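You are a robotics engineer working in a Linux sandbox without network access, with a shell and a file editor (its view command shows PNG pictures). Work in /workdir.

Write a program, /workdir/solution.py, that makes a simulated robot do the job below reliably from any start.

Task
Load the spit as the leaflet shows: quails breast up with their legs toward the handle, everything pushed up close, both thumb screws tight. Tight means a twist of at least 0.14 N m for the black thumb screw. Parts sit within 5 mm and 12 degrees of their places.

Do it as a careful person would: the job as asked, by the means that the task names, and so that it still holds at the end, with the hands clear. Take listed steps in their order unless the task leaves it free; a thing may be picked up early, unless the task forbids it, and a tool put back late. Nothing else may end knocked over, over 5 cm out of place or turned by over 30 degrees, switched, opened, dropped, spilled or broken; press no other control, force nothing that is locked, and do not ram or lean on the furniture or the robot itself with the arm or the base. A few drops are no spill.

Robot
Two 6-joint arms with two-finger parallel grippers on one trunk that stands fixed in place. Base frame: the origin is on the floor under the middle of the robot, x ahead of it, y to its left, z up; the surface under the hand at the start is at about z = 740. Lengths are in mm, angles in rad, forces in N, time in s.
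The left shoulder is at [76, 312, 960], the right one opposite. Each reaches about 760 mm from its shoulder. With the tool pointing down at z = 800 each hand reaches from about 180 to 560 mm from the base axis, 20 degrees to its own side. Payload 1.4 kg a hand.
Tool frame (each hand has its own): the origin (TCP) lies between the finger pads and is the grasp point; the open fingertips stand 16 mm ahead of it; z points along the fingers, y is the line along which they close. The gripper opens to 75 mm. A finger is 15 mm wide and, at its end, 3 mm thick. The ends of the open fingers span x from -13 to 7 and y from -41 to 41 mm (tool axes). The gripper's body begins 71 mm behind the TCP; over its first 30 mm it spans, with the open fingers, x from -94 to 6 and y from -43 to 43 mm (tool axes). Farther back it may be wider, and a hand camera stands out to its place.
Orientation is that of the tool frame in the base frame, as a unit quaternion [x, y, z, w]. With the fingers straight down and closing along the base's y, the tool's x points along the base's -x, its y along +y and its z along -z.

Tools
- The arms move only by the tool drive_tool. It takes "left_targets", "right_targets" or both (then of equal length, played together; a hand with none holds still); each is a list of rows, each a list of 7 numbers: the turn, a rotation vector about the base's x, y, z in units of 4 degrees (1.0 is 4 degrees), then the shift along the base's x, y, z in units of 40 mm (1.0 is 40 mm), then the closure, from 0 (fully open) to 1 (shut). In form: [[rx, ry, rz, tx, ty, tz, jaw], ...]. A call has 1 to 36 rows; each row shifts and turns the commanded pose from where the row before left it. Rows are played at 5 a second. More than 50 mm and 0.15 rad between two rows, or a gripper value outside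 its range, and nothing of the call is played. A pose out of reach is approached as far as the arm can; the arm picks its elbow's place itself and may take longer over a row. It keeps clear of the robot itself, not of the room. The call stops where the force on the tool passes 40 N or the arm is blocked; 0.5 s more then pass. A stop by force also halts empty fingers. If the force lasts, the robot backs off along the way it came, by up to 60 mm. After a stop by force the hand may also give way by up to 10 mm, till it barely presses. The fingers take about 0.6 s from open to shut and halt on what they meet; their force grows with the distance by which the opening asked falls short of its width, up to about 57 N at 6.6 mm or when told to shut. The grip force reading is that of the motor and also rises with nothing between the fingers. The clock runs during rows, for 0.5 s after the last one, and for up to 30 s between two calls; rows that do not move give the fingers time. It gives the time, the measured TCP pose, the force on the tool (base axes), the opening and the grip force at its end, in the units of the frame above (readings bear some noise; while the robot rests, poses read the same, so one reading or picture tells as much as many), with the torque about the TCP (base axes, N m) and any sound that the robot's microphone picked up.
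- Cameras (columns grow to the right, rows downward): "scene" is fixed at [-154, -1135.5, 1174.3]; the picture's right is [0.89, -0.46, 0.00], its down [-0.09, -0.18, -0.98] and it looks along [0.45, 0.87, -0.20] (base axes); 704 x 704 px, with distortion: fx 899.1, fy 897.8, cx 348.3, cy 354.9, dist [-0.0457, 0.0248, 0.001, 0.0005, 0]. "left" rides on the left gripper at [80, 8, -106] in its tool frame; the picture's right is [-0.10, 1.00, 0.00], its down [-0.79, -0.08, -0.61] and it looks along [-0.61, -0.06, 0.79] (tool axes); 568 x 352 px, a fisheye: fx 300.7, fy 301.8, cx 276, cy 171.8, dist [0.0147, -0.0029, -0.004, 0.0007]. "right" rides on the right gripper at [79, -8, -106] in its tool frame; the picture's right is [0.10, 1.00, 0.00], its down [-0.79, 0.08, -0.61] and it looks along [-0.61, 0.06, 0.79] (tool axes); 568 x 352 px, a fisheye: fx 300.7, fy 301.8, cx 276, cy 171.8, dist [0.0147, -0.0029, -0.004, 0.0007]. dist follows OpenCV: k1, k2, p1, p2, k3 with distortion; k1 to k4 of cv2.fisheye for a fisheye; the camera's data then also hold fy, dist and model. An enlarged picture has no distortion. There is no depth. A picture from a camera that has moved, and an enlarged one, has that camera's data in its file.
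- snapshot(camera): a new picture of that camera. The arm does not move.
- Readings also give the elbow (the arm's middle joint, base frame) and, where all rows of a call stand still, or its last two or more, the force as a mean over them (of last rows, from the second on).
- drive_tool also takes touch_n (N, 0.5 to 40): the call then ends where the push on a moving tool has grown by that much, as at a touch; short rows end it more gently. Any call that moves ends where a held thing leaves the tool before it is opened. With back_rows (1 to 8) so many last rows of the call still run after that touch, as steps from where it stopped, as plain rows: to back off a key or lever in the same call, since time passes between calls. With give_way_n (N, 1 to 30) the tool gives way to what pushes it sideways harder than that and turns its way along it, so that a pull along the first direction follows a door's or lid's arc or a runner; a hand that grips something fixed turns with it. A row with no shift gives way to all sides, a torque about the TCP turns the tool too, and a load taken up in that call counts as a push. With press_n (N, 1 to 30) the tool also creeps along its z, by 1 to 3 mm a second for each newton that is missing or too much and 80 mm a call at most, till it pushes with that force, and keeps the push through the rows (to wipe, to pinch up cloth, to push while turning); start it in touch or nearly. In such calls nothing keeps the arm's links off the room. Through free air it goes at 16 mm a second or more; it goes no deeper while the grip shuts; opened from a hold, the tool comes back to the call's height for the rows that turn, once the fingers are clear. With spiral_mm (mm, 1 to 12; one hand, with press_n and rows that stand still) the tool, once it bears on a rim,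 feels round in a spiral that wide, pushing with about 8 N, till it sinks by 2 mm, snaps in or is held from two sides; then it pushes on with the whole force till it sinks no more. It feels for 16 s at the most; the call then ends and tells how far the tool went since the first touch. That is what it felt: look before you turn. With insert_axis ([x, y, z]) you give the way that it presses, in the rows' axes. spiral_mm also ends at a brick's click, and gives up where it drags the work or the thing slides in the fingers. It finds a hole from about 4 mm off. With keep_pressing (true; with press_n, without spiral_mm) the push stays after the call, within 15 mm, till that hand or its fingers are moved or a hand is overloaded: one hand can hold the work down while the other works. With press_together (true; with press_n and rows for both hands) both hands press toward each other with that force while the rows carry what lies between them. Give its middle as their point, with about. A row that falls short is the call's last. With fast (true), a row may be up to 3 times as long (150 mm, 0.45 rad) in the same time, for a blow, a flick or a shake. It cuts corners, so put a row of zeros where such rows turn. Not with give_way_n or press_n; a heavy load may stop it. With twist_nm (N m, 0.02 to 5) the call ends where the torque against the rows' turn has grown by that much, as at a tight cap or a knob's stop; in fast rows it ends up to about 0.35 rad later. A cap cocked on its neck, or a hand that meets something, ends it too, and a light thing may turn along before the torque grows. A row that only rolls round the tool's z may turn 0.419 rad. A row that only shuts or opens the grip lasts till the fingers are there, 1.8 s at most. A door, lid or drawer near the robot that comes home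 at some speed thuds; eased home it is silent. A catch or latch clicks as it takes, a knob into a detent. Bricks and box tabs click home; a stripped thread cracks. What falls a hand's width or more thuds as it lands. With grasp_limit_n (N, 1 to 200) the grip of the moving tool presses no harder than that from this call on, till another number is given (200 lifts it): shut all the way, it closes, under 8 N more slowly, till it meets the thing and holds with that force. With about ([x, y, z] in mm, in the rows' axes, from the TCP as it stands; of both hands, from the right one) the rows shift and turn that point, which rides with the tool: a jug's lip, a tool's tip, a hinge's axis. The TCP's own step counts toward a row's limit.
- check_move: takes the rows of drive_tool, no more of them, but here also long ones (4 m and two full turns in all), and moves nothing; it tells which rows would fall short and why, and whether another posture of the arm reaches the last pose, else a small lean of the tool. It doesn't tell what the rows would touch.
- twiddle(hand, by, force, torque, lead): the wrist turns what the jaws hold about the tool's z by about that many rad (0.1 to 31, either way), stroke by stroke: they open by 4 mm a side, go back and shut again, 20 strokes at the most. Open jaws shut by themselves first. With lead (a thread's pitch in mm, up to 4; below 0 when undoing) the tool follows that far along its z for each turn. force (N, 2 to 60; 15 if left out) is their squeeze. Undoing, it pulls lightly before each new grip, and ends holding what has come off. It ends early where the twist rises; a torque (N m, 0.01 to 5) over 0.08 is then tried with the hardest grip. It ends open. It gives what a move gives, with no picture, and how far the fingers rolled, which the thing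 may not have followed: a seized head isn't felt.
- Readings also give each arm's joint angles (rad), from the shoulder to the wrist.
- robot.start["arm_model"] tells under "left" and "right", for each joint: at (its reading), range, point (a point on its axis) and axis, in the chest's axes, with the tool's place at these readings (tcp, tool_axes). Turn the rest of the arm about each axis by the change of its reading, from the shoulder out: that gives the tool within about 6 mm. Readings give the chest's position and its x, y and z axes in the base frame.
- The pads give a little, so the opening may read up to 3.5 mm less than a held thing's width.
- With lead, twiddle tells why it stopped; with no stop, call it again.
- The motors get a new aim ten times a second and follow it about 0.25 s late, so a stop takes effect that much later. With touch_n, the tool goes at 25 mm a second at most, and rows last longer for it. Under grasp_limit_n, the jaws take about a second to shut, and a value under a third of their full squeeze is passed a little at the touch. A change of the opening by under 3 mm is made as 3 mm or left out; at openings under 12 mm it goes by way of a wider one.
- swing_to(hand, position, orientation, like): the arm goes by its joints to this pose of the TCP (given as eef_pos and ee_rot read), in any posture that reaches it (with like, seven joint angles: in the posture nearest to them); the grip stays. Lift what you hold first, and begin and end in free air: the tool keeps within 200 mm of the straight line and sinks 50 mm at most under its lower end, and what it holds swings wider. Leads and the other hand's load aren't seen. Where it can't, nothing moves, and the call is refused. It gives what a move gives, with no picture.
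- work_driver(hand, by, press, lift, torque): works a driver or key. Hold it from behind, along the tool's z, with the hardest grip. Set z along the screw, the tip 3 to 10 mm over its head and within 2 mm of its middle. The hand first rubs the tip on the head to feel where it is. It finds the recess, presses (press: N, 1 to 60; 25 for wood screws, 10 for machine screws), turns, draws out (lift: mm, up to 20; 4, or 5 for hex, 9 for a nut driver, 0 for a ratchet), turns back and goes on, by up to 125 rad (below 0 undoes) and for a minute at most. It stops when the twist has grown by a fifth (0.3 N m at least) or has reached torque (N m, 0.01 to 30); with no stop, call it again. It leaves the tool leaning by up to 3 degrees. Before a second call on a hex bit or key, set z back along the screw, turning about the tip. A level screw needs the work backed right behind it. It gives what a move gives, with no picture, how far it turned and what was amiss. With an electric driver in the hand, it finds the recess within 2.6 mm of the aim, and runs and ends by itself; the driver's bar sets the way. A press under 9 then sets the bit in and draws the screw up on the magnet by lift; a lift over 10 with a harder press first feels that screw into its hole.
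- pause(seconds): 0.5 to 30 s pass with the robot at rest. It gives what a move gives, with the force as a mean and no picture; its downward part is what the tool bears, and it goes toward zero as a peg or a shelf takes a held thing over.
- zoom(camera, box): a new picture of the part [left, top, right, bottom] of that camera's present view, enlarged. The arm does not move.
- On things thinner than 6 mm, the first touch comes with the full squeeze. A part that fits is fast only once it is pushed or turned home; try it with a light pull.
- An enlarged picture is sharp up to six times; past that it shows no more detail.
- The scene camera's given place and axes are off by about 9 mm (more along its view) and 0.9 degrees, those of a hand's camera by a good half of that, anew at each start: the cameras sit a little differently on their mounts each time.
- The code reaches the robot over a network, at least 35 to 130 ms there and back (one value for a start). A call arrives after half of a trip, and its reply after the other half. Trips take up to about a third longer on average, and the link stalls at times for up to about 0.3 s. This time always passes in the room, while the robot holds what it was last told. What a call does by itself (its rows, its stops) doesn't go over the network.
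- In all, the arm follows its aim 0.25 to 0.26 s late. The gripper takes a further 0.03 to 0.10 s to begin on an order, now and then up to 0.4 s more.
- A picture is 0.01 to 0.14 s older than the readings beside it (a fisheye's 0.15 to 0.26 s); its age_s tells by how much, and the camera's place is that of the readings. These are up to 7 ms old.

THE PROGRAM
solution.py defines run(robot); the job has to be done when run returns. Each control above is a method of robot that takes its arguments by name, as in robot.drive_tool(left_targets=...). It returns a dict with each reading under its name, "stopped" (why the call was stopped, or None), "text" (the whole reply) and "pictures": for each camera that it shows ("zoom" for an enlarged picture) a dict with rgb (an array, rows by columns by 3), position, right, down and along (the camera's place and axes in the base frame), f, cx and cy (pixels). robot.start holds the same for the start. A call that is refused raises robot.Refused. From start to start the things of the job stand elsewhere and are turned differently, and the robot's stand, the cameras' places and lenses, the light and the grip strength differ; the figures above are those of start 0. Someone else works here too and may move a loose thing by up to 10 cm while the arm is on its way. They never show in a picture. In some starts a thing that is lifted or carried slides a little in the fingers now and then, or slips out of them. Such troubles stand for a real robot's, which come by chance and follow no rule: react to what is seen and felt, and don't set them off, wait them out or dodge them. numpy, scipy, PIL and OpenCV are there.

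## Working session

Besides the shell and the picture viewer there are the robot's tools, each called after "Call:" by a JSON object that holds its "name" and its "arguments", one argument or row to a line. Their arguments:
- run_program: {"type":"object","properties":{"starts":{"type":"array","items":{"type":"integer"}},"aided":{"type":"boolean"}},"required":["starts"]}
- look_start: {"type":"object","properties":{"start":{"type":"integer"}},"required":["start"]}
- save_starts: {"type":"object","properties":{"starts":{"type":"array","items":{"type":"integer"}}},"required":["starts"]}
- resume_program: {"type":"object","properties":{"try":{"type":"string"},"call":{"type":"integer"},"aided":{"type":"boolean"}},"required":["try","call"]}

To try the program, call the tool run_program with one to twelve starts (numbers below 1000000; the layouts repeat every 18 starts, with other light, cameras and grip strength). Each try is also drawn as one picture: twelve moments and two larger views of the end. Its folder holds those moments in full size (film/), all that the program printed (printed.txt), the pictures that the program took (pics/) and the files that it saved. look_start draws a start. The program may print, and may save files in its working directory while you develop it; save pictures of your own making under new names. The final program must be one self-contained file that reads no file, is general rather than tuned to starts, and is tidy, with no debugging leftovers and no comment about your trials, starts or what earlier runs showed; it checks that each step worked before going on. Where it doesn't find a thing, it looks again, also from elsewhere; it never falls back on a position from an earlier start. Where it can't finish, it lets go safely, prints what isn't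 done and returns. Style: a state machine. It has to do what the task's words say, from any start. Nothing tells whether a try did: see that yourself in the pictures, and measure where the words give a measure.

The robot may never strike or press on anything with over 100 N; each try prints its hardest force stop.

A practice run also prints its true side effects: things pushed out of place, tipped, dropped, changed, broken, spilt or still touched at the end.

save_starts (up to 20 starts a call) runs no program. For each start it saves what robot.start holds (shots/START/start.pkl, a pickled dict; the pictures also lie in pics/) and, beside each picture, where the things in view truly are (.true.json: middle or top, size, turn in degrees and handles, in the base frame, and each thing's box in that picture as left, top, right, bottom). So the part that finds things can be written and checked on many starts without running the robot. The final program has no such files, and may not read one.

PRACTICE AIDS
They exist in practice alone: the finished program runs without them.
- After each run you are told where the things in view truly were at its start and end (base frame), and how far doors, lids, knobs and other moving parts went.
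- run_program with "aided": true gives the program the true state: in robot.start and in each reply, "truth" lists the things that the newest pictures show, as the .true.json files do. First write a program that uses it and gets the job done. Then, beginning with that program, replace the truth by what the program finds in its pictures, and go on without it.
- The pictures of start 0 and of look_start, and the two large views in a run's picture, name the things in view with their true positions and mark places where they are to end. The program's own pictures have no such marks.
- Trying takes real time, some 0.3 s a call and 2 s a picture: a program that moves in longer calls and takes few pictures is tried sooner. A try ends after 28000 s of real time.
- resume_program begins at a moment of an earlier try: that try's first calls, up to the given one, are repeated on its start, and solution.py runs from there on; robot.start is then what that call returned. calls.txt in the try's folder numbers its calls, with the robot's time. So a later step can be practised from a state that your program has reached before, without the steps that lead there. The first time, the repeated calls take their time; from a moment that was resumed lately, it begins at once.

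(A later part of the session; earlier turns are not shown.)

```bash
cd /workdir && cat src/f_world.py src/j_scan.py
```

```text
# ---------------------------------------------------------------------------
# The room as far as it is known, and moves that keep clear of it
# ---------------------------------------------------------------------------
class Thing:
    def __init__(self, name, shape, T):
        self.name, self.shape = name, shape
        self.put(T)

    def put(self, T):
        self.T = T
        corners = apply(T, self.shape.corners)
        self.low, self.high = corners.min(0), corners.max(0)

    @property
    def place(self):
        return self.T[:3, 3]

    def hides(self, points, eye, grow=-0.3):
        into = inverse(self.T)
        return self.shape.hides(apply(into, points), apply(into, eye), grow)

    def gap(self, other, enough):
        if (self.low > other.high + enough).any() or (other.low > self.high + enough).any():
            return enough
        T = inverse(self.T) @ other.T
        return min(self.shape.clearance(apply(T, other.shape.hull), enough),
                   other.shape.clearance(apply(inverse(T), self.shape.hull), enough))


def hand_at(T, opening):
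    return [Thing("finger", FINGERS[side], T @ pose(None, EY * side * opening / 2)) for side in (1, -1)] + [
        Thing("palm", PALM, T)]


PARKED = np.array([-0.95, -0.1, 1.85, 1.3, 1.57, -0.5])
READY = np.array([-0.1, -0.05, 1.75, 1.2, 1.57, 0.0])
ROOMY, TABLE = 14.0, 740.0


class World:
    def __init__(self):
        self.things = [Thing("robot", ROBOT_BASE, np.eye(4))]
        self.bad_poses = []

    def failure(self, tool, text):
        """Notes a pose of the tool that has led to a trouble, and returns that trouble."""
        self.bad_poses.append(tool)
        return Trouble(text)

    def failures_near(self, tool):
        return sum(norm(tool[:3, 3] - T[:3, 3]) < 14 and (tool * T)[:3, :3].sum() > 2.9 for T in self.bad_poses)

    def named(self, *names):
        return [thing for thing in self.things if thing.name in names]

    def gap(self, pieces, skip=(), enough=ROOMY):
        """The least distance from the pieces to the things that are not skipped."""
        least = enough
        for thing in self.things:
            if thing not in skip:
                for piece in pieces:
                    least = min(least, piece.gap(thing, max(least, 0.0)))
        return least

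    def arm_gap(self, arm, q, enough=ROOMY):
        """The room round a hand and its load; height above the table counts for less, as things may be moved on it."""
        T = arm.tool_at(q)
        pieces = hand_at(T, arm.width)
        if arm.held:
            pieces.append(Thing(arm.held.name, arm.held.shape, T @ inverse(arm.grasp)))
        return self.gap(pieces, (arm.held,), min(enough, 0.35 * (min(piece.low[2] for piece in pieces) - TABLE)))

    def escape(self, arm, q):
        """Postures, a small step apart, that lead from q out to where there is room."""
        start, first = arm.tool_at(q), self.arm_gap(arm, q)
        out = unit(unit((shoulder(arm.side) - start[:3, 3]) * [1, 1, 0]) + EZ - 2 * start[:3, 2])
        sizes = np.repeat([0.08, 9.0], 3)
        moves = np.r_[np.diag(sizes), -np.diag(sizes), [np.r_[0, 0, 0, 9 * way] for way in (out, -start[:3, 2])]]
        queue, seen, best = [(0.0, 0, np.zeros(6), [q], first)], set(), (first, [q])
        for _ in range(120):
            if not queue or best[0] >= ROOMY:
                break
            _, _, offset, way, gap = heapq.heappop(queue)
            best = max(best, (gap, way), key=lambda entry: entry[0])
            for move in offset + moves if gap < ROOMY else ():
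                cell = tuple(np.rint(1.5 * move / sizes))
                q = None if cell in seen else arm.reach(pose(turn(move[:3]) @ start[:3, :3], start[:3, 3] + move[3:]), 0.03)
                seen.add(cell)
                room = -np.inf if q is None else self.arm_gap(arm, q)
                if room > min(first, 3.0) - 1.5:
                    heapq.heappush(queue, (0.1 * len(way) - room - 0.07 * move[3:] @ out, len(seen), move, way + [q], room))
        return best[1]

    def stopovers(self, arm, ends):
        """Postures by way of which an arm may go between two ends, each after its penalty."""
        chance = np.random.default_rng(0)
        yield 0, READY
        for q in ends:
            T = arm.tool_at(q)
            inward = unit((shoulder(arm.side) - T[:3, 3]) * [1, 1, 0])
            for shift in (-50 * T[:3, 2], 50 * EZ + 15 * inward, 120 * EZ + 50 * inward, 30 * EZ + 90 * inward, 70 * inward):
                yield 0, arm.reach(shifted(T, shift))
            for _ in range(16):
                shift = chance.normal(40 * (EZ + inward), 50)
                yield 250, arm.reach(pose(turn(chance.normal(0, 0.25, 3)) @ T[:3, :3], T[:3, 3] + shift))

    def route(self, arm, goal):
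        """Joint postures, one for each row, that lead to the goal with room to spare."""
        out, back = self.escape(arm, arm.q), self.escape(arm, goal)
        stops = [(0, out[-1]), (0, back[-1])] + [stop for stop in self.stopovers(arm, (out[-1], back[-1])) if stop[1] is not None]
        penalties, stops = (np.array(column) for column in zip(*stops))
        lengths = norm((stops[:, None] - stops) * [500, 500, 400, 250, 200, 110])

        @functools.cache
        def room(a, b):
            least = ROOMY
            for share in sorted(np.linspace(0, 1, int(lengths[a, b] / 20) + 2), key=lambda share: share * 5.1 % 1):
                least = self.arm_gap(arm, stops[a] + (stops[b] - stops[a]) * share, least) if least > 0.5 * most - 1 else least
            return least

        most = min(self.arm_gap(arm, q) for q in stops[:2])
        for needed in (most - 2, 0.5 * most - 1):
            costs = lengths + 60 + penalties
            while (towards := dijkstra(costs.T, indices=1, return_predecessors=True)[1])[0] >= 0:
                way = [0]
                while way[-1] != 1:
                    way.append(towards[way[-1]])
                blocked = next((leg for leg in zip(way, way[1:]) if room(*sorted(leg)) <= needed), None)
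                if not blocked:
                    middle = [q for a, b in zip(way, way[1:]) for q in arm.joint_path(stops[b], start=stops[a])]
                    return out[1:] + middle + back[-2::-1]
                costs[blocked] = costs[blocked[::-1]] = np.inf
        raise Trouble("no clear way for the %s arm" % arm.name)

    def travel(self, arm, goal):
        for _ in range(3):
            arm.follow(self.route(arm, goal))
            if arm.in_step:
                return
            arm.regain_aim()
        raise Trouble("the %s arm does not get to where it is sent" % arm.name)

    def hidden(self, point, eye, target):
        near = point + 22 * unit(eye - point)
        return any(thing.hides(near[None], eye, 3)[0] for thing in self.things if thing not in target)

    def screen(self, views, point, radius, target=()):
        """Tells the views which things may hide part of what lies round a point."""
        for view in views:
            line = np.linspace(point, view.eye, 12)
            view.screens = [thing for thing in self.things if thing not in target and
                            ((line > thing.low - radius) & (line < thing.high + radius)).all(1).any()]
        return views

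    def viewpoint(self, arm, point, target=(), unlike=(), distance=190.0, wish=None):
        """A posture in which the hand's camera sees a point: about along wish, or else not along the lines in unlike."""
        options = []
        for roll, tilt, toward in itertools.product(np.arange(-2.4, 2.5, 0.4), (0.0, 0.3, 0.6, 0.9), np.arange(8) * np.pi / 4):
            R = turn(tilt * np.array([np.cos(toward), np.sin(toward), 0])) @ turn(roll * EZ) @ np.diag([-1.0, 1, -1])
            line = R @ arm.mount[:3, :3] @ unit([0, -0.27, 1])
            if wish is None:
                cost = 6 * max([line @ other - 0.7 for other in unlike] + [0]) + 4 * max(line[2] + 0.75, 0)
            else:
                cost = 3 * norm(line - wish)
            for far in (1.0, 1.35, 1.8) if cost < 2.5 and (tilt or not toward) else ():
                eye = point - line * distance * far
                q = arm.reach(pose(R, eye - R @ arm.mount[:3, 3]), 0.1)
                if q is not None:
                    options.append((cost + 0.25 * norm(q - arm.q) + 1.2 * far, q, eye))
        for _, q, eye in sorted(options, key=lambda option: option[0]):
            if self.arm_gap(arm, q, 20) >= 20 and not self.hidden(point, eye, target):
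                return q
        raise Trouble("the %s hand finds no place to look from" % arm.name)


# ---------------------------------------------------------------------------
# Finding things: a map of the table made from many wide views
# ---------------------------------------------------------------------------
class Map:
    """The table from above. tint: brightness, red against green and green against blue, all against the table's."""
    STEP, CORNER, SIZE = 2.0, np.array([180.0, -720.0]), (350, 720)

    def __init__(self, views, border=None):
        self.views = views
        self.places = self.CORNER + self.STEP * np.stack(np.indices(self.SIZE), -1)
        points = np.dstack([self.places, np.full(self.SIZE, TABLE + 8)])
        layers = np.full((*self.SIZE, 4, len(views)), 255, np.uint8)
        for k, view in enumerate(views):
            near = norm(points - view.eye) < 600
            pixels = np.full((*self.SIZE, 2), -1.0)
            pixels[near] = view.project(points[near])
            edges = norm(view.slopes(1.0))
            edges = cv2.GaussianBlur(np.clip(edges - 2.5 * np.median(edges), 0, 0.08), (0, 0), 2.5)
            shown = view.shows(pixels)
            layers[shown, :, k] = sample(np.dstack([view.rgb, 2500 * edges]), pixels)[shown].round()
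        layers.sort(kind="stable")
        count = (layers[..., 3:, :] < 255).sum(-1, keepdims=True)
        known = count[..., 0, 0] >= 2
        middle = np.take_along_axis(layers, np.maximum(count - 1, 0) // 2, -1)[..., 0].astype(np.float32)
        colour = np.log(middle[..., :3] + 25)
        central = known & (np.abs(self.places - (480, 0)) < (120, 500)).all(-1)
        colour -= np.median(colour[central if border is None else known], axis=0)
        self.tint = colour @ np.array([[1 / 3, 1, 0], [1 / 3, -1, 1], [1 / 3, 0, -1]]) * known[..., None]
        self.edges = np.minimum(middle[..., 3] / 100, 1) * known
        self.border = self.table_border(known) if border is None else border
        self.open = self.footprint([self.border[:, 0]], 12)
        self.edges *= cv2.erode(self.open, np.ones((25, 25), np.uint8), borderValue=0)

    def table_border(self, known):
        plain = known & (self.edges < 0.2) & (self.tint[..., 1:].sum(-1) < 0.27) & (self.tint[..., 0] > -0.55)
        labels = cv2.connectedComponents(cv2.erode(plain.astype(np.uint8), np.ones((7, 7), np.uint8)))[1]
        return cv2.convexHull(self.places[labels == np.bincount(labels[labels > 0]).argmax()].astype(np.float32))

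    def footprint(self, outlines, grow=0.0, corner=CORNER, size=SIZE, filled=True):
        mask = np.zeros(size, np.uint8)
        for outline in outlines:
            hull = cv2.convexHull(np.rint((outline[:, 1::-1] - corner[::-1]) / self.STEP).astype(np.int32))
            cv2.fillConvexPoly(mask, hull, int(filled))
            cv2.polylines(mask, [hull], True, 1, 1 + int(2 * grow / self.STEP))
        return mask.astype(np.float32)

    def likeness(self, tint, spread):
        """Where the map has about a tint, near edges."""
        return np.exp(-0.5 * norm((self.tint - tint) / spread) ** 2) * np.minimum(8 * cv2.blur(self.edges, (21, 21)), 1)

    def strike_out(self, thing):
        """Takes a thing out of the search; of one that parts may lie on, only its edge."""
        if thing.name == "leaflet":
            self.open *= 1 - self.footprint([apply(thing.T, [(-210, 0, 0), (210, 0, 0), (290, 400, 0), (-290, 400, 0)])], 10)
        elif thing.name in ("stand", "holder", "tray"):
            self.edges *= 1 - self.footprint([apply(thing.T, thing.shape.pieces[0])], 9, filled=False)
        elif thing.low[2] < TABLE + 25:
            self.open *= 1 - self.footprint([apply(thing.T, piece) for piece in thing.shape.pieces], 8)

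    def spots(self, score, pieces, yaws, contrast=1.0, least=0.1, apart=30):
        """Yields level poses at which the pieces cover much of a score and their surroundings little, best first."""
        half = int((max(norm(piece[:, :2]).max() for piece in pieces) + 14) / self.STEP)
        window = np.full(2, -half * self.STEP), (2 * half + 1,) * 2
        best, which = np.zeros(self.SIZE, np.float32), np.zeros(self.SIZE)
        for yaw in yaws:
            inner, outer = (self.footprint([piece @ turn(yaw * EZ).T for piece in pieces], grow, *window) for grow in (0, 12))
            kernel = inner / inner.sum() - contrast * (outer - inner) / (outer - inner).sum()
            response = cv2.filter2D(score.astype(np.float32), -1, kernel, borderType=cv2.BORDER_CONSTANT)
            best, which = np.maximum(best, response), np.where(response > best, yaw, which)
        while (best * self.open).max() > least:
            peak = np.unravel_index((best * self.open).argmax(), self.SIZE)
            best[norm(self.places - self.places[peak]) < apart] = 0
            yield pose(turn(which[peak] * EZ), np.r_[self.places[peak], TABLE])

    def spots_of(self, name):
        """Yields the likely places of a part that has a colour of its own; without a name, of anything with edges."""
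        if name in ("quail", "handle"):
            return self.spots(self.likeness(*TINTS[name]), kind_of(name).shape.pieces, HALF_CIRCLE[::5], 0.7, 0.12, 40)
        score, contrast = (self.likeness(*TINTS[name]), 0.7) if name else (self.edges * self.open, 0.4)
        return self.spots(score, upright(lathe([(0, 12)])), [0.0], contrast, 0.12, 22)

    def views_at(self, point, count):
        """The nearest views that show a point."""
        return sorted((view for view in self.views if view.shows(view.project(point[None]), 12)[0]),
                      key=lambda view: norm(view.eye - point))[:count]


TINTS = {"stand": ((-0.69, -0.21, 0.02), (0.25, 0.08, 0.08)), "holder": ((0, -0.43, -0.25), (0.3, 0.15, 0.12)),
         "bearing": ((-0.3, 0.16, 0.56), (0.35, 0.12, 0.2)), "handle": ((-0.34, 0.26, 0.21), (0.25, 0.09, 0.09)),
         "quail": ((0.1, 0.1, 0.035), (0.2, 0.035, 0.04)), "screw": ((-0.9, 0, 0), (0.35, 0.09, 0.09))}
HALF_CIRCLE = np.arange(60) * np.pi / 60
TO_THE_RIGHT = np.arange(-12, 13) * 0.04 - np.pi / 2


def find_stand(chart):
    for spot in chart.spots(chart.likeness(*TINTS["stand"]), STAND.pieces[:1], TO_THE_RIGHT[9:16]):
        T, found = search(STAND, swung(shifted(spot, ROD_HEIGHT * EZ), EZ, np.arange(-3, 4) * 0.04), grid([30, 14, 16]),
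                          chart.views_at(spot[:3, 3], 10), (0.02, 0.02, 0.05, 8, 8, 8), spans=(5, 4, 3, 2))
        if found > 0.35:
            return T
    raise Missing("the stand is not seen")


def find_furniture(chart, rod):
    """The leaflet, the holder and the tray, as far as they are in view."""
    brightness = cv2.blur(chart.tint[..., 0], (5, 15))
    brightening = np.clip((np.roll(brightness, -11, 0) - np.roll(brightness, 11, 0)) / 0.25, 0, 1) * chart.edges
    things = []
    for name, shape, height, score, pieces, yaws in (
            ("leaflet", LEAFLET, 0, brightening * (chart.places[..., 0] > rod.place[0] - 40),
             [block((-210, -1, 0), (210, 1, 0)).reshape(-1, 3)], TO_THE_RIGHT),
            ("holder", HOLDER, 9, chart.likeness(*TINTS["holder"]), HOLDER.pieces, HALF_CIRCLE),
            ("tray", TRAY, 7, chart.edges, TRAY.pieces[1:], HALF_CIRCLE)):
        for spot in itertools.islice(chart.spots(score * chart.open, pieces, yaws, 0.2, 0.5), 1):
            T, _ = search(shape, swung(shifted(spot, height * EZ), EZ, (0, -0.025, 0.025)), grid([12, 12, 0]),
                          chart.views_at(spot[:3, 3], 14), (0.005, 0.005, 0.04, 8, 8, 1.5), 1, spans=(5, 4, 3, 2))
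            things.append(Thing(name, shape, T))
            chart.strike_out(things[-1])
    return things


def levelling(points):
    """The move of the frame that brings points, which lie on the table, to the table's height."""
    middle = np.mean(points, 0)
    rows, heights = np.c_[np.ones(len(points)), (points - middle)[:, :2]], points[:, 2] - TABLE
    plane = np.array([np.median(heights), 0, 0])
    for scale in (6, 3, 2, 2):
        weighted = rows.T / (1 + ((heights - rows @ plane) / scale) ** 2) ** 2
        plane = np.linalg.solve(weighted @ rows + np.diag([0, 1, 1]) / 0.012 ** 2, weighted @ heights)
    return shifted(turned(np.eye(4), np.array([-plane[2], plane[1], 0]), middle), -plane[0] * EZ)


PARTS = collections.Counter({"quail": 3, "handle": 1, "bearing": 1, "screw": 2, "end fork": 2, "double fork": 2})


class Finder(Hands):
    """Finding the spit and its parts."""

    def __init__(self, robot):
        super().__init__(robot)
        self.rod = self.length = None

    def move_frame(self, move, views=()):
        for view in views:
            view.T = move @ view.T
        for thing in self.world.things[1:]:
            thing.put(move @ thing.T)
        for arm in self.arms:
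            arm.base = move @ arm.base

    def look_round(self):
        """Calibrates the arms and finds the stand; returns the views."""
        self.world, self.rod = World(), None
        for arm in self.arms:
            arm.regain_aim()
        shots = survey(self.arms)
        calibrate(self.arms, shots)
        views = [shot[3] for shot in shots]
        T = find_stand(Map(views))
        self.rod = Thing("rod", ROD, T)
        self.world.things += [Thing("stand", STAND, T), self.rod]
        self.move_frame(levelling(apply(T, [-ROD_HEIGHT * EZ])), views)
        return views

    def level(self):
        """Sets the frame level with the table that the parts lie on."""
        feet = [thing.place - (kind_of(thing.name).rests[0][2, 3] + 4 * (thing.name == "quail")) * EZ
                for thing in self.world.named(*PARTS)]
        self.move_frame(levelling(np.array(feet + [self.rod.place - ROD_HEIGHT * EZ])))

    def look_again(self):
        """Looks over the whole table for the parts that are not where they were thought to be."""
        for arm in self.arms:
            self.use(arm, FULL_OPENING)
        for arm in self.arms:
            self.world.travel(arm, SURVEY_JOINTS[0])
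        self.take_stock(self.chart_table([shot[3] for shot in survey(self.arms)]))

    def look_near(self, place):
        """Looks round a place for the parts that are not where they were thought to be."""
        arm, point, views = self.nearest_arm(place), np.r_[place[:2], TABLE + 15], []
        self.use(arm, FULL_OPENING)
        for _ in range(5):
            self.world.travel(arm, self.world.viewpoint(arm, point, (), [unit(point - view.eye) for view in views], 240))
            views.append(arm.snapshot())
        chart = self.chart(views, self.world.border)
        chart.open *= norm(chart.places - place[:2]) < 170
        self.take_stock(chart, trusting=True)

    def chart(self, views, border=None):
        tall = [thing for thing in self.world.things[1:] if thing.high[2] > TABLE + 75 and thing.name != "leaflet"]
        for view in views:
            view.cover(tall, TABLE + 25)
        return Map(views, border)

    def chart_table(self, views):
        """Maps the whole table and places the furniture on it."""
        chart, world = self.chart(views), self.world
        world.border = chart.border
        world.things = [thing for thing in world.things if thing.name not in ("leaflet", "holder", "tray")]
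        world.things += find_furniture(chart, self.rod)
        return chart

    def take_stock(self, chart, trusting=False):
        """Forgets the parts that have gone from their places, and finds those that are lacking.

        If trusting, a clear fit to the map's views will do; else each find is checked from close by."""
        world, doubtful = self.world, []
        for thing in self.on_table():
            near = world.screen(chart.views_at(thing.place, 7), thing.place, 50, [thing])
            if len(near) > 3 and locate(thing.name, [thing.T], grid([4, 4, 0]), near, lying(thing.name))[1] < 0.28:
                world.things.remove(thing)
        for thing in world.things[1:]:
            chart.strike_out(thing)
        for name in ("quail", "handle", "bearing", "screw", None):
            for spot in itertools.islice(chart.spots_of(name), PARTS[name] + 2 if name else 12):
                names = [lacking for lacking in self.lacking() if name in (lacking, None)]
                near = chart.views_at(spot[:3, 3], 7)
                if names and len(near) > 2:
                    found, lead, thing = self.identify(spot[:3, 3], names, near)
                    if found > 0.45:
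                        chart.strike_out(thing)
                    if trusting and found > 0.48 + 0.06 * (thing.name == "screw") and lead > 0.08:
                        world.things.append(thing)
                    else:
                        doubtful.append((found + 0.1 * bool(name), thing.place if found > 0.4 else spot[:3, 3]))
        tried = []
        for _, place in sorted(doubtful, key=lambda entry: -entry[0]):
            place = np.r_[place[:2], TABLE]
            known = tried + [thing.place for thing in self.on_table()]
            if self.lacking() and len(tried) < 3 + 2 * len(self.lacking()) + len(known) * trusting and \
                    all(norm((place - other)[:2]) > 24 for other in known):
                tried.append(place)
                with contextlib.suppress(Trouble):
                    found, _, thing = self.identify(place, self.lacking(), self.close_views(place + 16 * EZ, 150, 3))
                    if found > kind_of(thing.name).sure:
                        world.things.append(thing)

    def on_table(self):
        return [thing for thing in self.world.named(*PARTS) if thing.low[2] < TABLE + 25]

    def lacking(self):
        return list(PARTS - collections.Counter(thing.name for thing in self.world.things))

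    def identify(self, spot, names, views):
        """The named part that fits best near a spot, after the share of its edges found and its lead over the others."""
        fits = []
        for name in names:
            found, T = fit_at_spot(name, spot, self.world.screen(views, spot, 70), name in self.upset)
            thing = Thing(name, kind_of(name).shape, T)
            fits.append((found * (self.world.gap([thing], enough=1.0) > -8), thing))
        fits.sort(key=lambda entry: -entry[0])
        return fits[0][0], fits[0][0] - (fits[1][0] if fits[1:] else 0), fits[0][1]

    def measure_rod(self):
        stand, = self.world.named("stand")
        ends = []
        for arm, shape, s, size, reach in ((self.arms[0], COLLAR, 0, 110, [8, 8, 6]),
                                           (self.arms[1], ROD_END, ROD_LENGTH, 130, [26, 14, 8])):
            guess = self.rod.T @ pose(None, s * EX)
            views = self.close_views(apply(guess, (-15 if s else 10, 0, 0)), size, 3, [self.rod], arm)
            T, found = search(shape, [guess], grid(reach), views, (0.02, 0.01, 0.03, 8, 8, 8))
            if found < 0.35:
                raise Trouble("the rod is not seen clearly")
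            ends.append(T[:3, 3])
        along = unit(ends[1] - ends[0])
        self.length = norm(ends[1] - ends[0])
        self.rod.put(pose(axes_from(np.cross(EZ, along), np.cross(along, np.cross(EZ, along))), ends[0]))
        stand.put(self.rod.T)
```

```bash
cd /workdir && cat exp9.py exp_common.py dev.py L mj.py e.py; cat src/e_fit.py; ls; ls tries 2>/dev/null | tail -30
```

```text
STOP_AT=None; MAX_TROUBLES=6; SHORT=[]; LIMIT=6300
def shorten():
    global LEAFLET_STEPS
    log('SHORT'); del LEAFLET_STEPS[2:7]
    LEAFLET_STEPS[2]=LEAFLET_STEPS[2]._replace(entry=0)
    def push(self):
        if len(self.loaded)==2: return 'inspect'
        self.push_home(self.part,self.step,self.flip,min(5*self.count("push the part home",6),25)); return 'inspect'
    def inspect(self,old=Job.inspect):
        if len(self.loaded)<2: return old(self)
        self.measure_on_rod(self.loaded[2:]+[self.part]); self.loaded.append(self.part); return 'fetch'
    Job.push,Job.inspect=push,inspect
def run(robot):
    spy(); robot,saved=restore(robot)
    job,state=saved or (Job(robot),'survey')
    if not saved: job.short=any(norm(np.subtract(robot.start['left_eef_pos'],p))<.3 for p in SHORT)
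    if job.short: shorten()
    troubles=0; T0=time.time()
    try:
      while state and state!=STOP_AT:
        t0=time.time(); log('STATE',state,job.step.name if job.step else 'screw')
        state=job.enter(state); troubles+=state=='recover'
        if state not in('find_parts','finish',None): checkpoint(robot,'%s (%.0fs)'%(state,time.time()-t0),(job,state))
        if troubles>MAX_TROUBLES or time.time()-T0>LIMIT: print('cut off'); break
    except Exception: print(traceback.format_exc()[-500:]); log(traceback.format_exc())
    finally: log('SPENT %.0f'%(time.time()-T0),time.process_time(),dict(SPENT)); print('loaded',len(job.loaded),'screws',len(job.screws))

import pickle,time,os,sys,glob,traceback
np.set_printoptions(precision=1,suppress=True,linewidth=220,formatter={'float_kind':lambda x:'%.1f'%x})
def flat(p,yaw): return pose(turn([0,0,yaw]),p)
def show(T): return '%s x%s z%s'%(T[:3,3],np.round(T[:3,0]*57.3,1),np.round(T[:3,2]*57.3,1))
def dif(A,B):
    d=difference(A,B); return 'r%s d%s'%(d[:3]*57.3,d[3:])
def overlay(v,items=()):
    im=v.rgb[...,::-1].copy()
    for shape,T in items:
        for a in edges_in_view(shape,T,v)[1]: cv2.circle(im,tuple(int(x) for x in a*8),8,(0,0,255),-1,cv2.LINE_AA,3)
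    return im
def pic(name,v,items=()): cv2.imwrite(name+'.png',overlay(v,items))
def montage(ims,n=3,size=400,name='m.png'):
    m=[cv2.resize(cv2.imread(i) if isinstance(i,str) else i if isinstance(i,np.ndarray) else i.rgb[...,::-1],(size,size)) for i in ims]; m+=[m[0]*0]*(-len(m)%n)
    cv2.imwrite(name,np.vstack([np.hstack(m[i:i+n]) for i in range(0,len(m),n)]))
SPENT=collections.defaultdict(lambda:np.zeros(3)); LOG=[]; ROBOT=[None]
def log(*a):
    r=ROBOT[0]
    with open('log.txt','a') as f: print('%4d'%(r.calls if r else 0),*a,file=f)
class Proxy:
    def __init__(s,r,calls=0): s.r=r; s.calls=calls; s.start=r.start; s.Refused=r.Refused; s.last=s.read=r.start; s.truth=r.start.get('truth',[]); ROBOT[0]=s
    def __getattr__(s,n):
        f=getattr(s.r,n)
        def g(**k):
            s.calls+=1; t0=time.time(); before=s.last.get('time',0); s.last=f(**k); SPENT[n]+=np.array([1,time.time()-t0,s.last.get('time',before)-before])
            if 'left_width' in s.last: s.read=s.last
            if s.last.get('truth'): s.truth=s.last['truth']
            odd={a:b for a,b in s.last.items() if (a=='stopped' and b) or 'reach' in a or 'sound' in a or 'hear' in a}
            if odd: log('!!',n,str(odd)[:250])
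            return s.last
        return g
def save(path,obj):
    class P(pickle.Pickler):
        def persistent_id(s,o):
            if isinstance(o,Proxy): return 'robot'
            if isinstance(o,type) and globals().get(o.__name__) is o: return o.__name__
            if isinstance(o,Shape):
                for k,v in globals().items():
                    if v is o: return k
    with open(path,'wb') as f: P(f,2).dump(obj)
def load_state(path,robot=None):
    class U(pickle.Unpickler):
        def persistent_load(s,p): return robot if p=='robot' else globals()[p]
    return U(open(path,'rb')).load()
def key_of(r): return '%.1f_%d'%(r['time'],round(sum(r['left_joint angles'])*1e3+sum(r['right_joint angles'])*1e3))
def checkpoint(robot,name,state):
    r=robot.last if 'left_joint angles' in robot.last else robot.pause(seconds=.5)
    save('/workdir/state/%s.pkl'%key_of(r),(robot.calls,state)); log('CHECK',name,'call',robot.calls,'t',r['time'])
def restore(robot):
    p=Proxy(robot)
    if robot.start['time']<1: return p,None
    path='/workdir/state/%s.pkl'%key_of(robot.start)
    if not os.path.exists(path):
        path=min(glob.glob('/workdir/state/*.pkl'),key=lambda f:abs(float(os.path.basename(f).split('_')[0])-robot.start['time'])+.1*abs(int(f[:-4].split('_')[1])-int(key_of(robot.start).split('_')[1]))); print('nearest',path,key_of(robot.start))
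    p.calls,state=load_state(path,p); return p,state
TRUE_NAME={'bearing':'bearing','end fork':'end fork','double fork':'double','quail':'raw quail','handle':'handle','screw':'black'}
EEF={0:(248.3,483.6),1:(290.1,418.7),2:(265.7,457.6),3:(290.6,410.6),4:(247.5,479.0),5:(289.2,425.9),6:(303.5,134.8),7:(273.7,456.1),8:(298.5,155.8),9:(308.0,303.0),10:(272.8,440.9),11:(282.5,424.5),12:(270.3,446.4),13:(259.7,461.7),14:(293.0,410.8),15:(295.4,159.8),16:(275.2,447.1),17:(279.7,427.4)}
def which_start(robot): return next((k for k,p in EEF.items() if norm(np.subtract(robot.start['left_eef_pos'][:2],p))<.3),-1)
def true_of(name,P):
    c=[t for t in ROBOT[0].truth if TRUE_NAME.get(name,name) in t['name']]
    return min(c,key=lambda t:norm(np.array(t['centre'])-P)) if c else None
def true_near(name,P):
    c=[t for t in ROBOT[0].truth if TRUE_NAME.get(name,name) in t['name']] if ROBOT[0] else []
    if not c: return ''
    t=min(c,key=lambda t:norm(np.array(t['centre'])-P)); return 'TRUE %s y%d t%d'%([int(x) for x in t['centre']],t['yaw'],t['tilt'])
def spy():
    G=globals()
    def wrap(owner,name,after):
        f=owner[name] if isinstance(owner,dict) else getattr(owner,name)
        def g(*a,**k):
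            t0=time.time(); r=f(*a,**k); after(r,time.time()-t0,*a,**k); return r
        owner.__setitem__(name,g) if isinstance(owner,dict) else setattr(owner,name,g)
    def located(r,dt,name,guesses,shifts,views,spread):
        T,f=r; who=sys._getframe(2).f_code.co_name
        if who not in('fit_at_spot','take_stock') or (len(guesses)<9 and f>.35 and len(views)<4): log(' ',who,name,'%.2f'%f,T[:3,3],'y%.1f'%np.degrees(np.arctan2(T[1,0],T[0,0])),dif(inverse(guesses[len(guesses)//2*(who=='fit_at_spot')])@T,np.eye(4)),true_near(name,T[:3,3]))
        if len(views)>3: return
        thin=[copy.copy(v) for v in views]
        for v in thin: v.rgb=None; v.blind=np.packbits(v.blind)
        if hasattr(views[0],'call') and (who!='fit_at_spot' or len(guesses)<9): save('f%04d_%s_%s.pkl'%(ROBOT[0].calls,who,name[:2]),dict(name=name,guesses=guesses,shifts=shifts.astype(np.float32),views=thin,spread=spread,T=T,f=f,truth=true_near(name,T[:3,3])))
        if who=='fit_at_spot' and (len(guesses)>9 or f<.4): return
        cv2.imwrite('f%04d_%s.jpg'%(ROBOT[0].calls,who),np.hstack([cv2.resize(overlay(v,[(kind_of(name).shape,T)]),(400,400)) for v in views[:3]]))
    wrap(G,'locate',located)
    wrap(Arm,'_view',lambda v,dt,*a:setattr(v,'call',ROBOT[0].calls))
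    wrap(Arm,'slide',lambda r,dt,arm,start,d,dist,limit,*a,**k:log('  slide',arm.name,'%.1f/%.1f'%(r,dist),dif(arm.tool,shifted(start,r*d)),arm.width))
    wrap(Arm,'settle',lambda r,dt,arm,goal,tol=1,*a,**k:log('  settle miss %.1f'%r,dif(arm.tool,goal),sys._getframe(2).f_code.co_name) if r>1.5*tol else 0)
    wrap(Loader,'rod_error',lambda r,dt,*a:log('  rod_error',r))
    wrap(Loader,'sight',lambda r,dt,j,arm:log('  sight',show(j.on_rod(arm.held_pose)),'roll %.0f'%(57.3*j.roll(arm.held_pose))))
    wrap(Loader,'best_reach',lambda r,dt,j,thing,o,s,goal,*a:log('  best_reach',r[0].name,show(r[1].T),'from %.0f to %.0f goal %.0f'%(s,r[2],goal),'%.1fs'%dt))
    wrap(G,'plan_transfer',lambda r,dt,*a:log('  transfer',r[0].arm.name,'c%.1f'%r[0].cost,show(r[0].grip.T),'to',show(r[1]),'%.1fs'%dt))
    wrap(Hands,'take',lambda r,dt,j,arm,thing,o,**k:log('  took',arm.name,thing.name,arm.width,show(o.T)))
    wrap(G,'best_mount',lambda r,dt,*a:log('  best_mount %.1f'%r[0],a[1].name,a[1].place) if sys._getframe(2).f_code.co_name in('fetch','clear') else 0)
    wrap(Finder,'identify',lambda r,dt,j,spot,names,vs:log('  identify',len(vs),spot[:2],len(names),'%.2f %.2f'%r[:2],r[2].name,r[2].place) if r[0]>.4 or len(vs)==3 else 0)
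    wrap(Finder,'measure_rod',lambda r,dt,j:log('  rod',show(j.rod.T),j.length))
    wrap(Loader,'measure_on_rod',lambda r,dt,j,ts,*a:[log('  on rod',t.name,show(j.on_rod(t.T)),'roll %.0f'%(57.3*j.roll(t.T)),true_near(t.name,t.place)) for t in ts])
    wrap(Screwer,'measure_screw',lambda r,dt,j,t,f:log('  sunk %.1f'%r,show(t.T),show(f.T),true_near('screw',t.place)))
    wrap(Screwer,'best_swing',lambda r,dt,*a:log('  swing',r[0].name,show(r[1].T),r[2:],'%.1fs'%dt))
    wrap(Screwer,'best_azimuth',lambda r,dt,*a:log('  azimuth',r) if sys._getframe(2).f_code.co_name=='hover' else 0)
    wrap(Screwer,'find_boss',lambda r,dt,j,f,arm,vs,*a:log('  boss',r,'tip',apply(arm.held_pose,SCREW_REACH*EX),'miss',vs[-1].on_level(vs[-1].project(r),apply(arm.held_pose,SCREW_REACH*EX)[2])-apply(arm.held_pose,SCREW_REACH*EX),'tool',arm.tool[:3,3]))
    wrap(Hands,'drag',lambda r,dt,j,arm,t,tool,sh:log('  dragged',t.name,arm.name,show(tool),sh,t.place))
    follow=Arm.follow
    def followed(arm,path,*a,**k):
        b=arm.tool; before=arm.motors; follow(arm,path,*a,**k)
        with open('lag.txt','a') as f: print(ROBOT[0].calls,arm.side,int(k.get('load') is not None or bool(a) or bool(arm.stopped)),int(arm.held is not None),len(path),*('%.4f'%x for x in np.r_[before,arm.motors,arm.aim,arm.way,path[-1],arm.q,arm.strain]),sys._getframe(1).f_code.co_name,sys._getframe(2).f_code.co_name,file=f)
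        if 'twist_nm' in k: log('  stroke',dif(arm.tool,b),arm.torque*100,arm.width,arm.stopped)
    Arm.follow=followed
    let_go=Hands.let_go
    def letting(j,arm,spare):
        t=arm.held; up=t.name=='quail' and j.rod and j.on_spit(arm.held_pose)
        log('  let_go',t.name,show(j.on_rod(arm.held_pose)))
        if up and ROBOT[0].truth: ROBOT[0].snapshot(camera=arm.name); log('    before',true_near(t.name,arm.held_pose[:3,3]),'rod',j.rod.place,j.slot(j.station(arm.held_pose))[:3,3])
        let_go(j,arm,spare)
        if up and ROBOT[0].truth: ROBOT[0].snapshot(camera=arm.name); log('    after',true_near(t.name,t.place))
    Hands.let_go=letting
    trouble=Trouble.__init__
    def troubled(e,*a):
        trouble(e,*a); log('TROUBLE',type(e).__name__,*a,[f.name for f in traceback.extract_stack()[-9:-1] if f.name not in('g','enter','run')])
    Trouble.__init__=troubled
View.__setstate__=lambda s,d:s.__dict__.update({k:v for k,v in d.items() if k not in('_slopes','maps')})
import os; os.environ.setdefault('OMP_NUM_THREADS','1')
from lib import *
import pickle,mont,sys,time
np.set_printoptions(precision=1,suppress=True,linewidth=220)
def V(d):
    v=View.__new__(View); v.__dict__.update(d); v._slopes={}; v.maps={}; return v
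def tri(eyes,rays):
    A=np.eye(3)-rays[:,:,None]*rays[:,None,:]
    p=np.linalg.solve(A.sum(0),(A@eyes[...,None]).sum(0))[:,0]
    return p,norm((A@(p-eyes)[...,None])[...,0])
def load(run): return pickle.load(open(f'/workdir/runs/{run}/out.pkl','rb'))
def ip(u): return tuple(int(round(x)) for x in u)
class Fake: pass
def arms_of(D):
    rb=Fake(); rb.start=D['start']; arms=[Arm(rb,'left',1),Arm(rb,'right',-1)]
    for a in arms: a.calibration=D['cal'][a.name]
    return arms
def draw(v,items,scale=1):
    im=cv2.resize(v.rgb[...,::-1],None,fx=scale,fy=scale,interpolation=cv2.INTER_CUBIC)
    for shape,T in items:
        p,u,n=edges_in_view(shape,T,v)
        for a in u: cv2.circle(im,ip((a+.5)*scale*8-4),8,(0,0,255),-1,cv2.LINE_AA,3)
    return im
def flat(p,yaw): return pose(turn([0,0,yaw]),p)
def yawof(T): return np.degrees(np.arctan2(T[1,0],T[0,0]))
def fit_each(shape,T,vs,spread):
    """fit per view shifts by moving each camera sideways"""
    out=[]
    for v in vs:
        Ti,f=fit(shape,T,[v],[1e-3]*3+[6,6,6],spans=(6,6,4,2.5,1.5,1,.8),view_slack=.01)
        d=Ti[:3,3]-T[:3,3]; ray=unit(T[:3,3]-v.eye); out.append(((d-ray*(d@ray)),d@ray,f))
    return out
def edge_score(shape,T,vs):
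    tot=0;n=0
    for v in vs:
        Ti,_=fit(shape,T,[v],[.01]*3+[2,2,2],spans=(1.5,.8,.6),view_slack=.01)
        p,u,nn=edges_in_view(shape,Ti,v); s=v.scale(T[:3,3]); o,c=edge_offsets(v,u,nn,1.0*s)
        tot+=(c*np.exp(-(o/s/.35)**2)).sum(); n+=len(o)
    return tot/n
def tune(make,p,sets,step=.5,rounds=2):
    p=dict(p); sc=lambda p:np.mean([edge_score(make(**p),T,vs) for T,vs in sets]); best=sc(p)
    for r in range(rounds):
        for k in p:
            for s in (step,-step):
                while True:
                    q=dict(p); q[k]+=s; v=sc(q)
                    if v<=best: break
                    p,best=q,v
        print(round(best,3),p,flush=True); step/=2
    return p

import glob
def fitcase(path):
    D=load_state(path); folder=os.path.dirname(path)
    pics=sorted(glob.glob(folder+'/pics/*.png'),key=lambda f:int(os.path.basename(f).split('_')[0])); pics=[f for f in pics if not os.path.basename(f).startswith('000')]
    calls=[int(l.split()[0]) for l in open(folder+'/calls.txt') if 'zoom' in l or 'snapshot' in l]; m=dict(zip(calls[::-1],pics[::-1]))
    for v in D['views']:
        v.rgb=cv2.imread(m[v.call])[...,::-1].copy(); v.blind=np.unpackbits(v.blind)[:v.rgb.shape[0]*v.rgb.shape[1]].reshape(v.rgb.shape[:2])>0
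    return D
def job_at(t):
    f=min(glob.glob('/workdir/state/*.pkl')+glob.glob('/workdir/old/state043/*.pkl'),key=lambda f:abs(float(os.path.basename(f).split('_')[0])-t)); return load_state(f)[1][0]
def jobs(run):
    out={}
    for l in open(f'/workdir/runs/{run}/log.txt'):
        if ' CHECK ' in l:
            w=l.split(); c=int(w[w.index('call')+1]); t=float(w[-1])
            for f in glob.glob('/workdir/state/%.1f_*.pkl'%t):
                k,(j,s)=load_state(f)
                if k==c: out[c]=(j,s)
    return out
#!/bin/bash
grep -v "identify\|fit_at_spot\|take_stock" /workdir/runs/$1_start$2/log.txt | awk -v a=$3 -v b=$4 '$1>=a && $1<=b' | cut -c1-${5:-175}
import cv2,sys,glob,numpy as np
ims=[]
for a in sys.argv[1:]:
    run,*calls=a.split(':')
    for c in calls:
        for f in sorted(glob.glob(f'/workdir/runs/{run}/f{int(c):04d}_*.jpg')):
            im=cv2.imread(f)
            for k in range(im.shape[1]//400):
                t=im[:,400*k:400*k+400].copy(); cv2.putText(t,f'{run[-3:]} {c}',(5,20),0,.6,(0,255,255),2); ims.append(t)
n=4; ims+=[ims[0]*0]*(-len(ims)%n)
cv2.imwrite('/workdir/v/a.png',np.vstack([np.hstack(ims[i:i+n]) for i in range(0,len(ims),n)]))
import glob
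def files(): return sorted(glob.glob('/workdir/src/*.py'))
def sub(a,b,path=None,all=False):
    hits=[f for f in ([path] if path else files()) if a in open(f).read()]
    assert len(hits)==1 or (all and hits),(hits,a[:70])
    for f in hits:
        s=open(f).read(); assert all or s.count(a)==1,('many',a[:70]); open(f,'w').write(s.replace(a,b))
def cut(a,b,new):
    """replace from a up to (not including) b"""
    hits=[f for f in files() if a in open(f).read()]; assert len(hits)==1,(hits,a[:70])
    s=open(hits[0]).read(); assert s.count(a)==1,('many',a); i=s.index(a); j=s.index(b,i+1) if b else len(s); open(hits[0],'w').write(s[:i]+new+s[j:])

# ---------------------------------------------------------------------------
# Fitting shapes to the edges in pictures
# ---------------------------------------------------------------------------
def sample(image, pixels):
    flat = np.asarray(pixels, np.float32).reshape(-1, pixels.shape[-2], 2)
    return cv2.remap(image, flat, None, cv2.INTER_LINEAR, borderMode=cv2.BORDER_REPLICATE).reshape(
        pixels.shape[:-1] + image.shape[2:])


def edges_in_view(shape, T, view):
    """The visible edge points: places, pixels and the edges' normals in the picture."""
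    points, tangents = shape.outline(apply(inverse(T), view.eye))
    points = apply(T, points)
    pixels = view.project(points)
    along = view.project(points + 0.5 * tangents @ T[:3, :3].T) - pixels
    keep = view.shows(pixels, 4) & (norm(along) > 0.12 * view.scale(T[:3, 3]))
    for thing in view.screens:
        keep[keep] = ~thing.hides(points[keep], view.eye)
    return points[keep], pixels[keep], unit(along[keep])[:, ::-1] * [1, -1]


def edge_offsets(view, pixels, normals, span):
    """For each pixel, how far along its normal the likeliest edge lies, and how clear that edge is."""
    blur = max(0.9, span / 7)
    steps = np.arange(-np.ceil(span / blur * 1.5), np.ceil(span / blur * 1.5) + 1) * blur / 1.5
    slopes = sample(view.slopes(blur), pixels[:, None] + steps[:, None] * normals[:, None]).reshape(
        len(pixels), len(steps), 2, 3)
    across = norm(np.einsum("nskc,nk->nsc", slopes, normals))
    aslant = norm(np.einsum("nskc,nk->nsc", slopes, normals[:, ::-1] * [1, -1]))
    strength = np.maximum(across - 1.5 * aslant, 0)
    before, here, after = across[:, :-2], across[:, 1:-1], across[:, 2:]
    clear = (strength ** 2 / (strength ** 2 + FAINT_EDGE ** 2))[:, 1:-1] * ((here > before) & (here >= after))
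    best = (clear * (strength[:, 1:-1] + 1e-6) ** 0.25 * np.exp(-(steps[1:-1] / span) ** 2 * 1.5)).argmax(1)
    before, here, after, clear = (a[np.arange(len(best)), best] for a in (before, here, after, clear))
    finer = np.clip((after - before) / np.maximum(4 * here - 2 * before - 2 * after, 1e-9), -0.5, 0.5)
    return steps[best + 1] + finer * blur / 1.5, clear


FAINT_EDGE = 0.012


def fit(shape, T, views, spread, spans=(3, 2.5, 1.8, 1.2, 0.8), view_slack=0.9):
    """Pose near T at which the shape's edges match the views, and the share of its edges that were found.

    spread is how far the pose may stray: turns about and shifts along the shape's axes."""
    first = T
    shifts = np.zeros((len(views), 2))
    found = 0.0
    for span in spans:
        size = 6 + shifts.size
        weights = np.r_[np.asarray(spread, float) ** -2, np.full(shifts.size, view_slack ** -2)]
        matrix = np.diag(weights)
        slope = -weights * np.r_[difference(inverse(first) @ T, np.eye(4)), shifts.ravel()]
        lines = []
        for i, view in enumerate(views):
            points, pixels, normals = edges_in_view(shape, T, view)
            if len(points) < 8:
                continue
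            scale = view.scale(T[:3, 3])
            offsets, clear = edge_offsets(view, pixels + shifts[i] * scale, normals, max(span * scale, 2.0))
            moved = np.stack([((view.project(points + axis) - pixels) * normals).sum(1) for axis in T[:3, :3].T], 1)
            rows = np.zeros((len(points), size))
            rows[:, :3], rows[:, 3:6] = np.cross(apply(inverse(T), points), moved) / scale, moved / scale
            rows[:, 6 + 2 * i:8 + 2 * i] = normals
            lines.append(np.c_[rows, offsets / scale, clear, np.full(len(points), max(0.35 * span, 0.8 / scale))])
        if not lines:
            return T, 0.0
        lines = np.concatenate(lines)
        rows, offsets, clear, noise = lines[:, :size], *lines[:, size:].T
        step = np.zeros(size)
        for _ in range(4):
            agree = clear / (1 + ((offsets - rows @ step) / noise) ** 2) ** 2
            weighted = rows.T * agree / (3 * noise) ** 2
            step = np.linalg.solve(matrix + weighted @ rows, slope + weighted @ offsets)
        T = T @ pose(turn(step[:3]), step[3:6])
        shifts += step[6:].reshape(-1, 2)
        found = np.mean(clear * (np.abs(offsets - rows @ step) < 1.5 * noise))
    return T, found


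@functools.lru_cache(maxsize=14)
def edge_maps(view, shrink):
    """For eight edge directions, how near each pixel of the shrunk picture is to such an edge, less the clutter."""
    blind = view.blind[::shrink, ::shrink]
    slopes = view.slopes(0.9 * shrink)[::shrink, ::shrink].reshape(*blind.shape, 2, 3)
    channel = (slopes ** 2).sum(2).argmax(2)
    slope = np.take_along_axis(slopes, channel[..., None, None], 3)[..., 0]
    strength, angle = cv2.cartToPolar(slope[..., 0], slope[..., 1])
    pixels = np.stack(np.meshgrid(*map(np.arange, blind.shape[::-1])), -1)
    way = np.dstack([np.cos(angle), np.sin(angle)])
    crest = (strength >= sample(strength, pixels + way)) & (strength >= sample(strength, pixels - way))
    faint = max(FAINT_EDGE * 1.3, 3.5 * float(np.median(strength)))
    clear = (crest & ~blind) * strength ** 2 / (strength ** 2 + faint ** 2)
    maps = []
    for k in range(8):
        near = clear * cv2.pow(np.cos(angle - k * np.pi / 8), 14)
        near = cv2.GaussianBlur(cv2.dilate(near, np.ones((3, 3), np.uint8)), (0, 0), 0.8)
        maps.append(np.pad(100 * (near - 0.7 * cv2.blur(near, (31, 31))), 1).round().astype(np.int8))
    return np.array(maps)


def grid(reach, step=2.0):
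    """Shifts that fill a box with the given half sizes."""
    axes = [np.arange(-(r // step), r // step + 1) * step for r in reach]
    return np.stack(np.meshgrid(*axes), -1).reshape(-1, 3)


def match(shape, T, shifts, views):
    """How well the shape's edges match the views at T, for each of the shifts."""
    total, weight = np.zeros(len(shifts)), 1e-9
    for view in views:
        _, pixels, normals = edges_in_view(shape, T, view)
        if len(pixels) < 8:
            continue
        every = len(pixels) // 90 + 1
        shrink = max(1, int(view.scale(T[:3, 3]) / 1.2))
        maps = edge_maps(view, shrink)
        moves = np.rint((view.project(T[:3, 3] + shifts) - view.project(T[:3, 3])) / shrink).clip(-999, 999).astype(int)
        _, first, back = np.unique(moves @ [1, 2048], return_index=True, return_inverse=True)
        spots, moves = np.rint(pixels[::every] / shrink).astype(np.int32) + 1, moves[first].astype(np.int32)
        bins = np.rint(np.arctan2(normals[::every, 1], normals[::every, 0]) * 8 / np.pi).astype(int) % 8
        _, height, width = maps.shape
        rows = (spots[:, 1:] + moves[:, 1]).clip(0, height - 1) + (bins[:, None] * height).astype(np.int32)
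        scores = maps.take(rows * width + (spots[:, :1] + moves[:, 0]).clip(0, width - 1))
        total += scores.sum(0, dtype=np.int32)[back] * (0.01 * len(pixels) / len(spots))
        weight += len(pixels)
    return total / weight


def search(shape, guesses, shifts, views, spread, best_of=3, **options):
    """The best fit among the guesses, each tried with all the shifts."""
    tried = []
    for T in guesses:
        scores = match(shape, T, shifts, views) - 0.001 * norm(shifts)
        tried.append((scores.max(), shifted(T, shifts[scores.argmax()])))
    tried.sort(key=lambda entry: -entry[0])
    return max((fit(shape, T, views, spread, **options) for _, T in tried[:best_of]), key=lambda result: result[1])
L
__pycache__
build.sh
dev.py
e.py
ed1.py
ed2.py
exp10.py
exp5.py
exp6.py
exp7.py
exp8.py
exp9.py
exp_common.py
layouts.py
lib.py
lint.py
m1.txt
m2.py
m2.txt
mj.py
mock.py
mont.py
mp.py
o1.txt
o2.txt
old
pics
q1.py
q2.py
q3.py
q4.py
q5.py
q6.py
q7.py
qb.py
qe.py
qm.py
qm2.py
qm3.py
qo.py
qt.py
qt2.py
qt3.py
qt4.py
qt5.py
qt6.py
qv.py
runs
screw_dev.py
shots
show_truth.py
skills_dev.py
solution.py
src
start0
state
surveys
t1.py
t10.py
t11.py
t12.py
t13.py
t14.py
t15.py
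t16.py
t17.py
t18.py
t19.py
t2.py
t20.py
t21.py
t22.py
t23.py
t24.py
t25.py
t26.py
t27.py
t3.py
t30.py
t4.py
t5.py
t5m.py
t6.py
t7.py
t8.py
t9.py
tv.py
v
```

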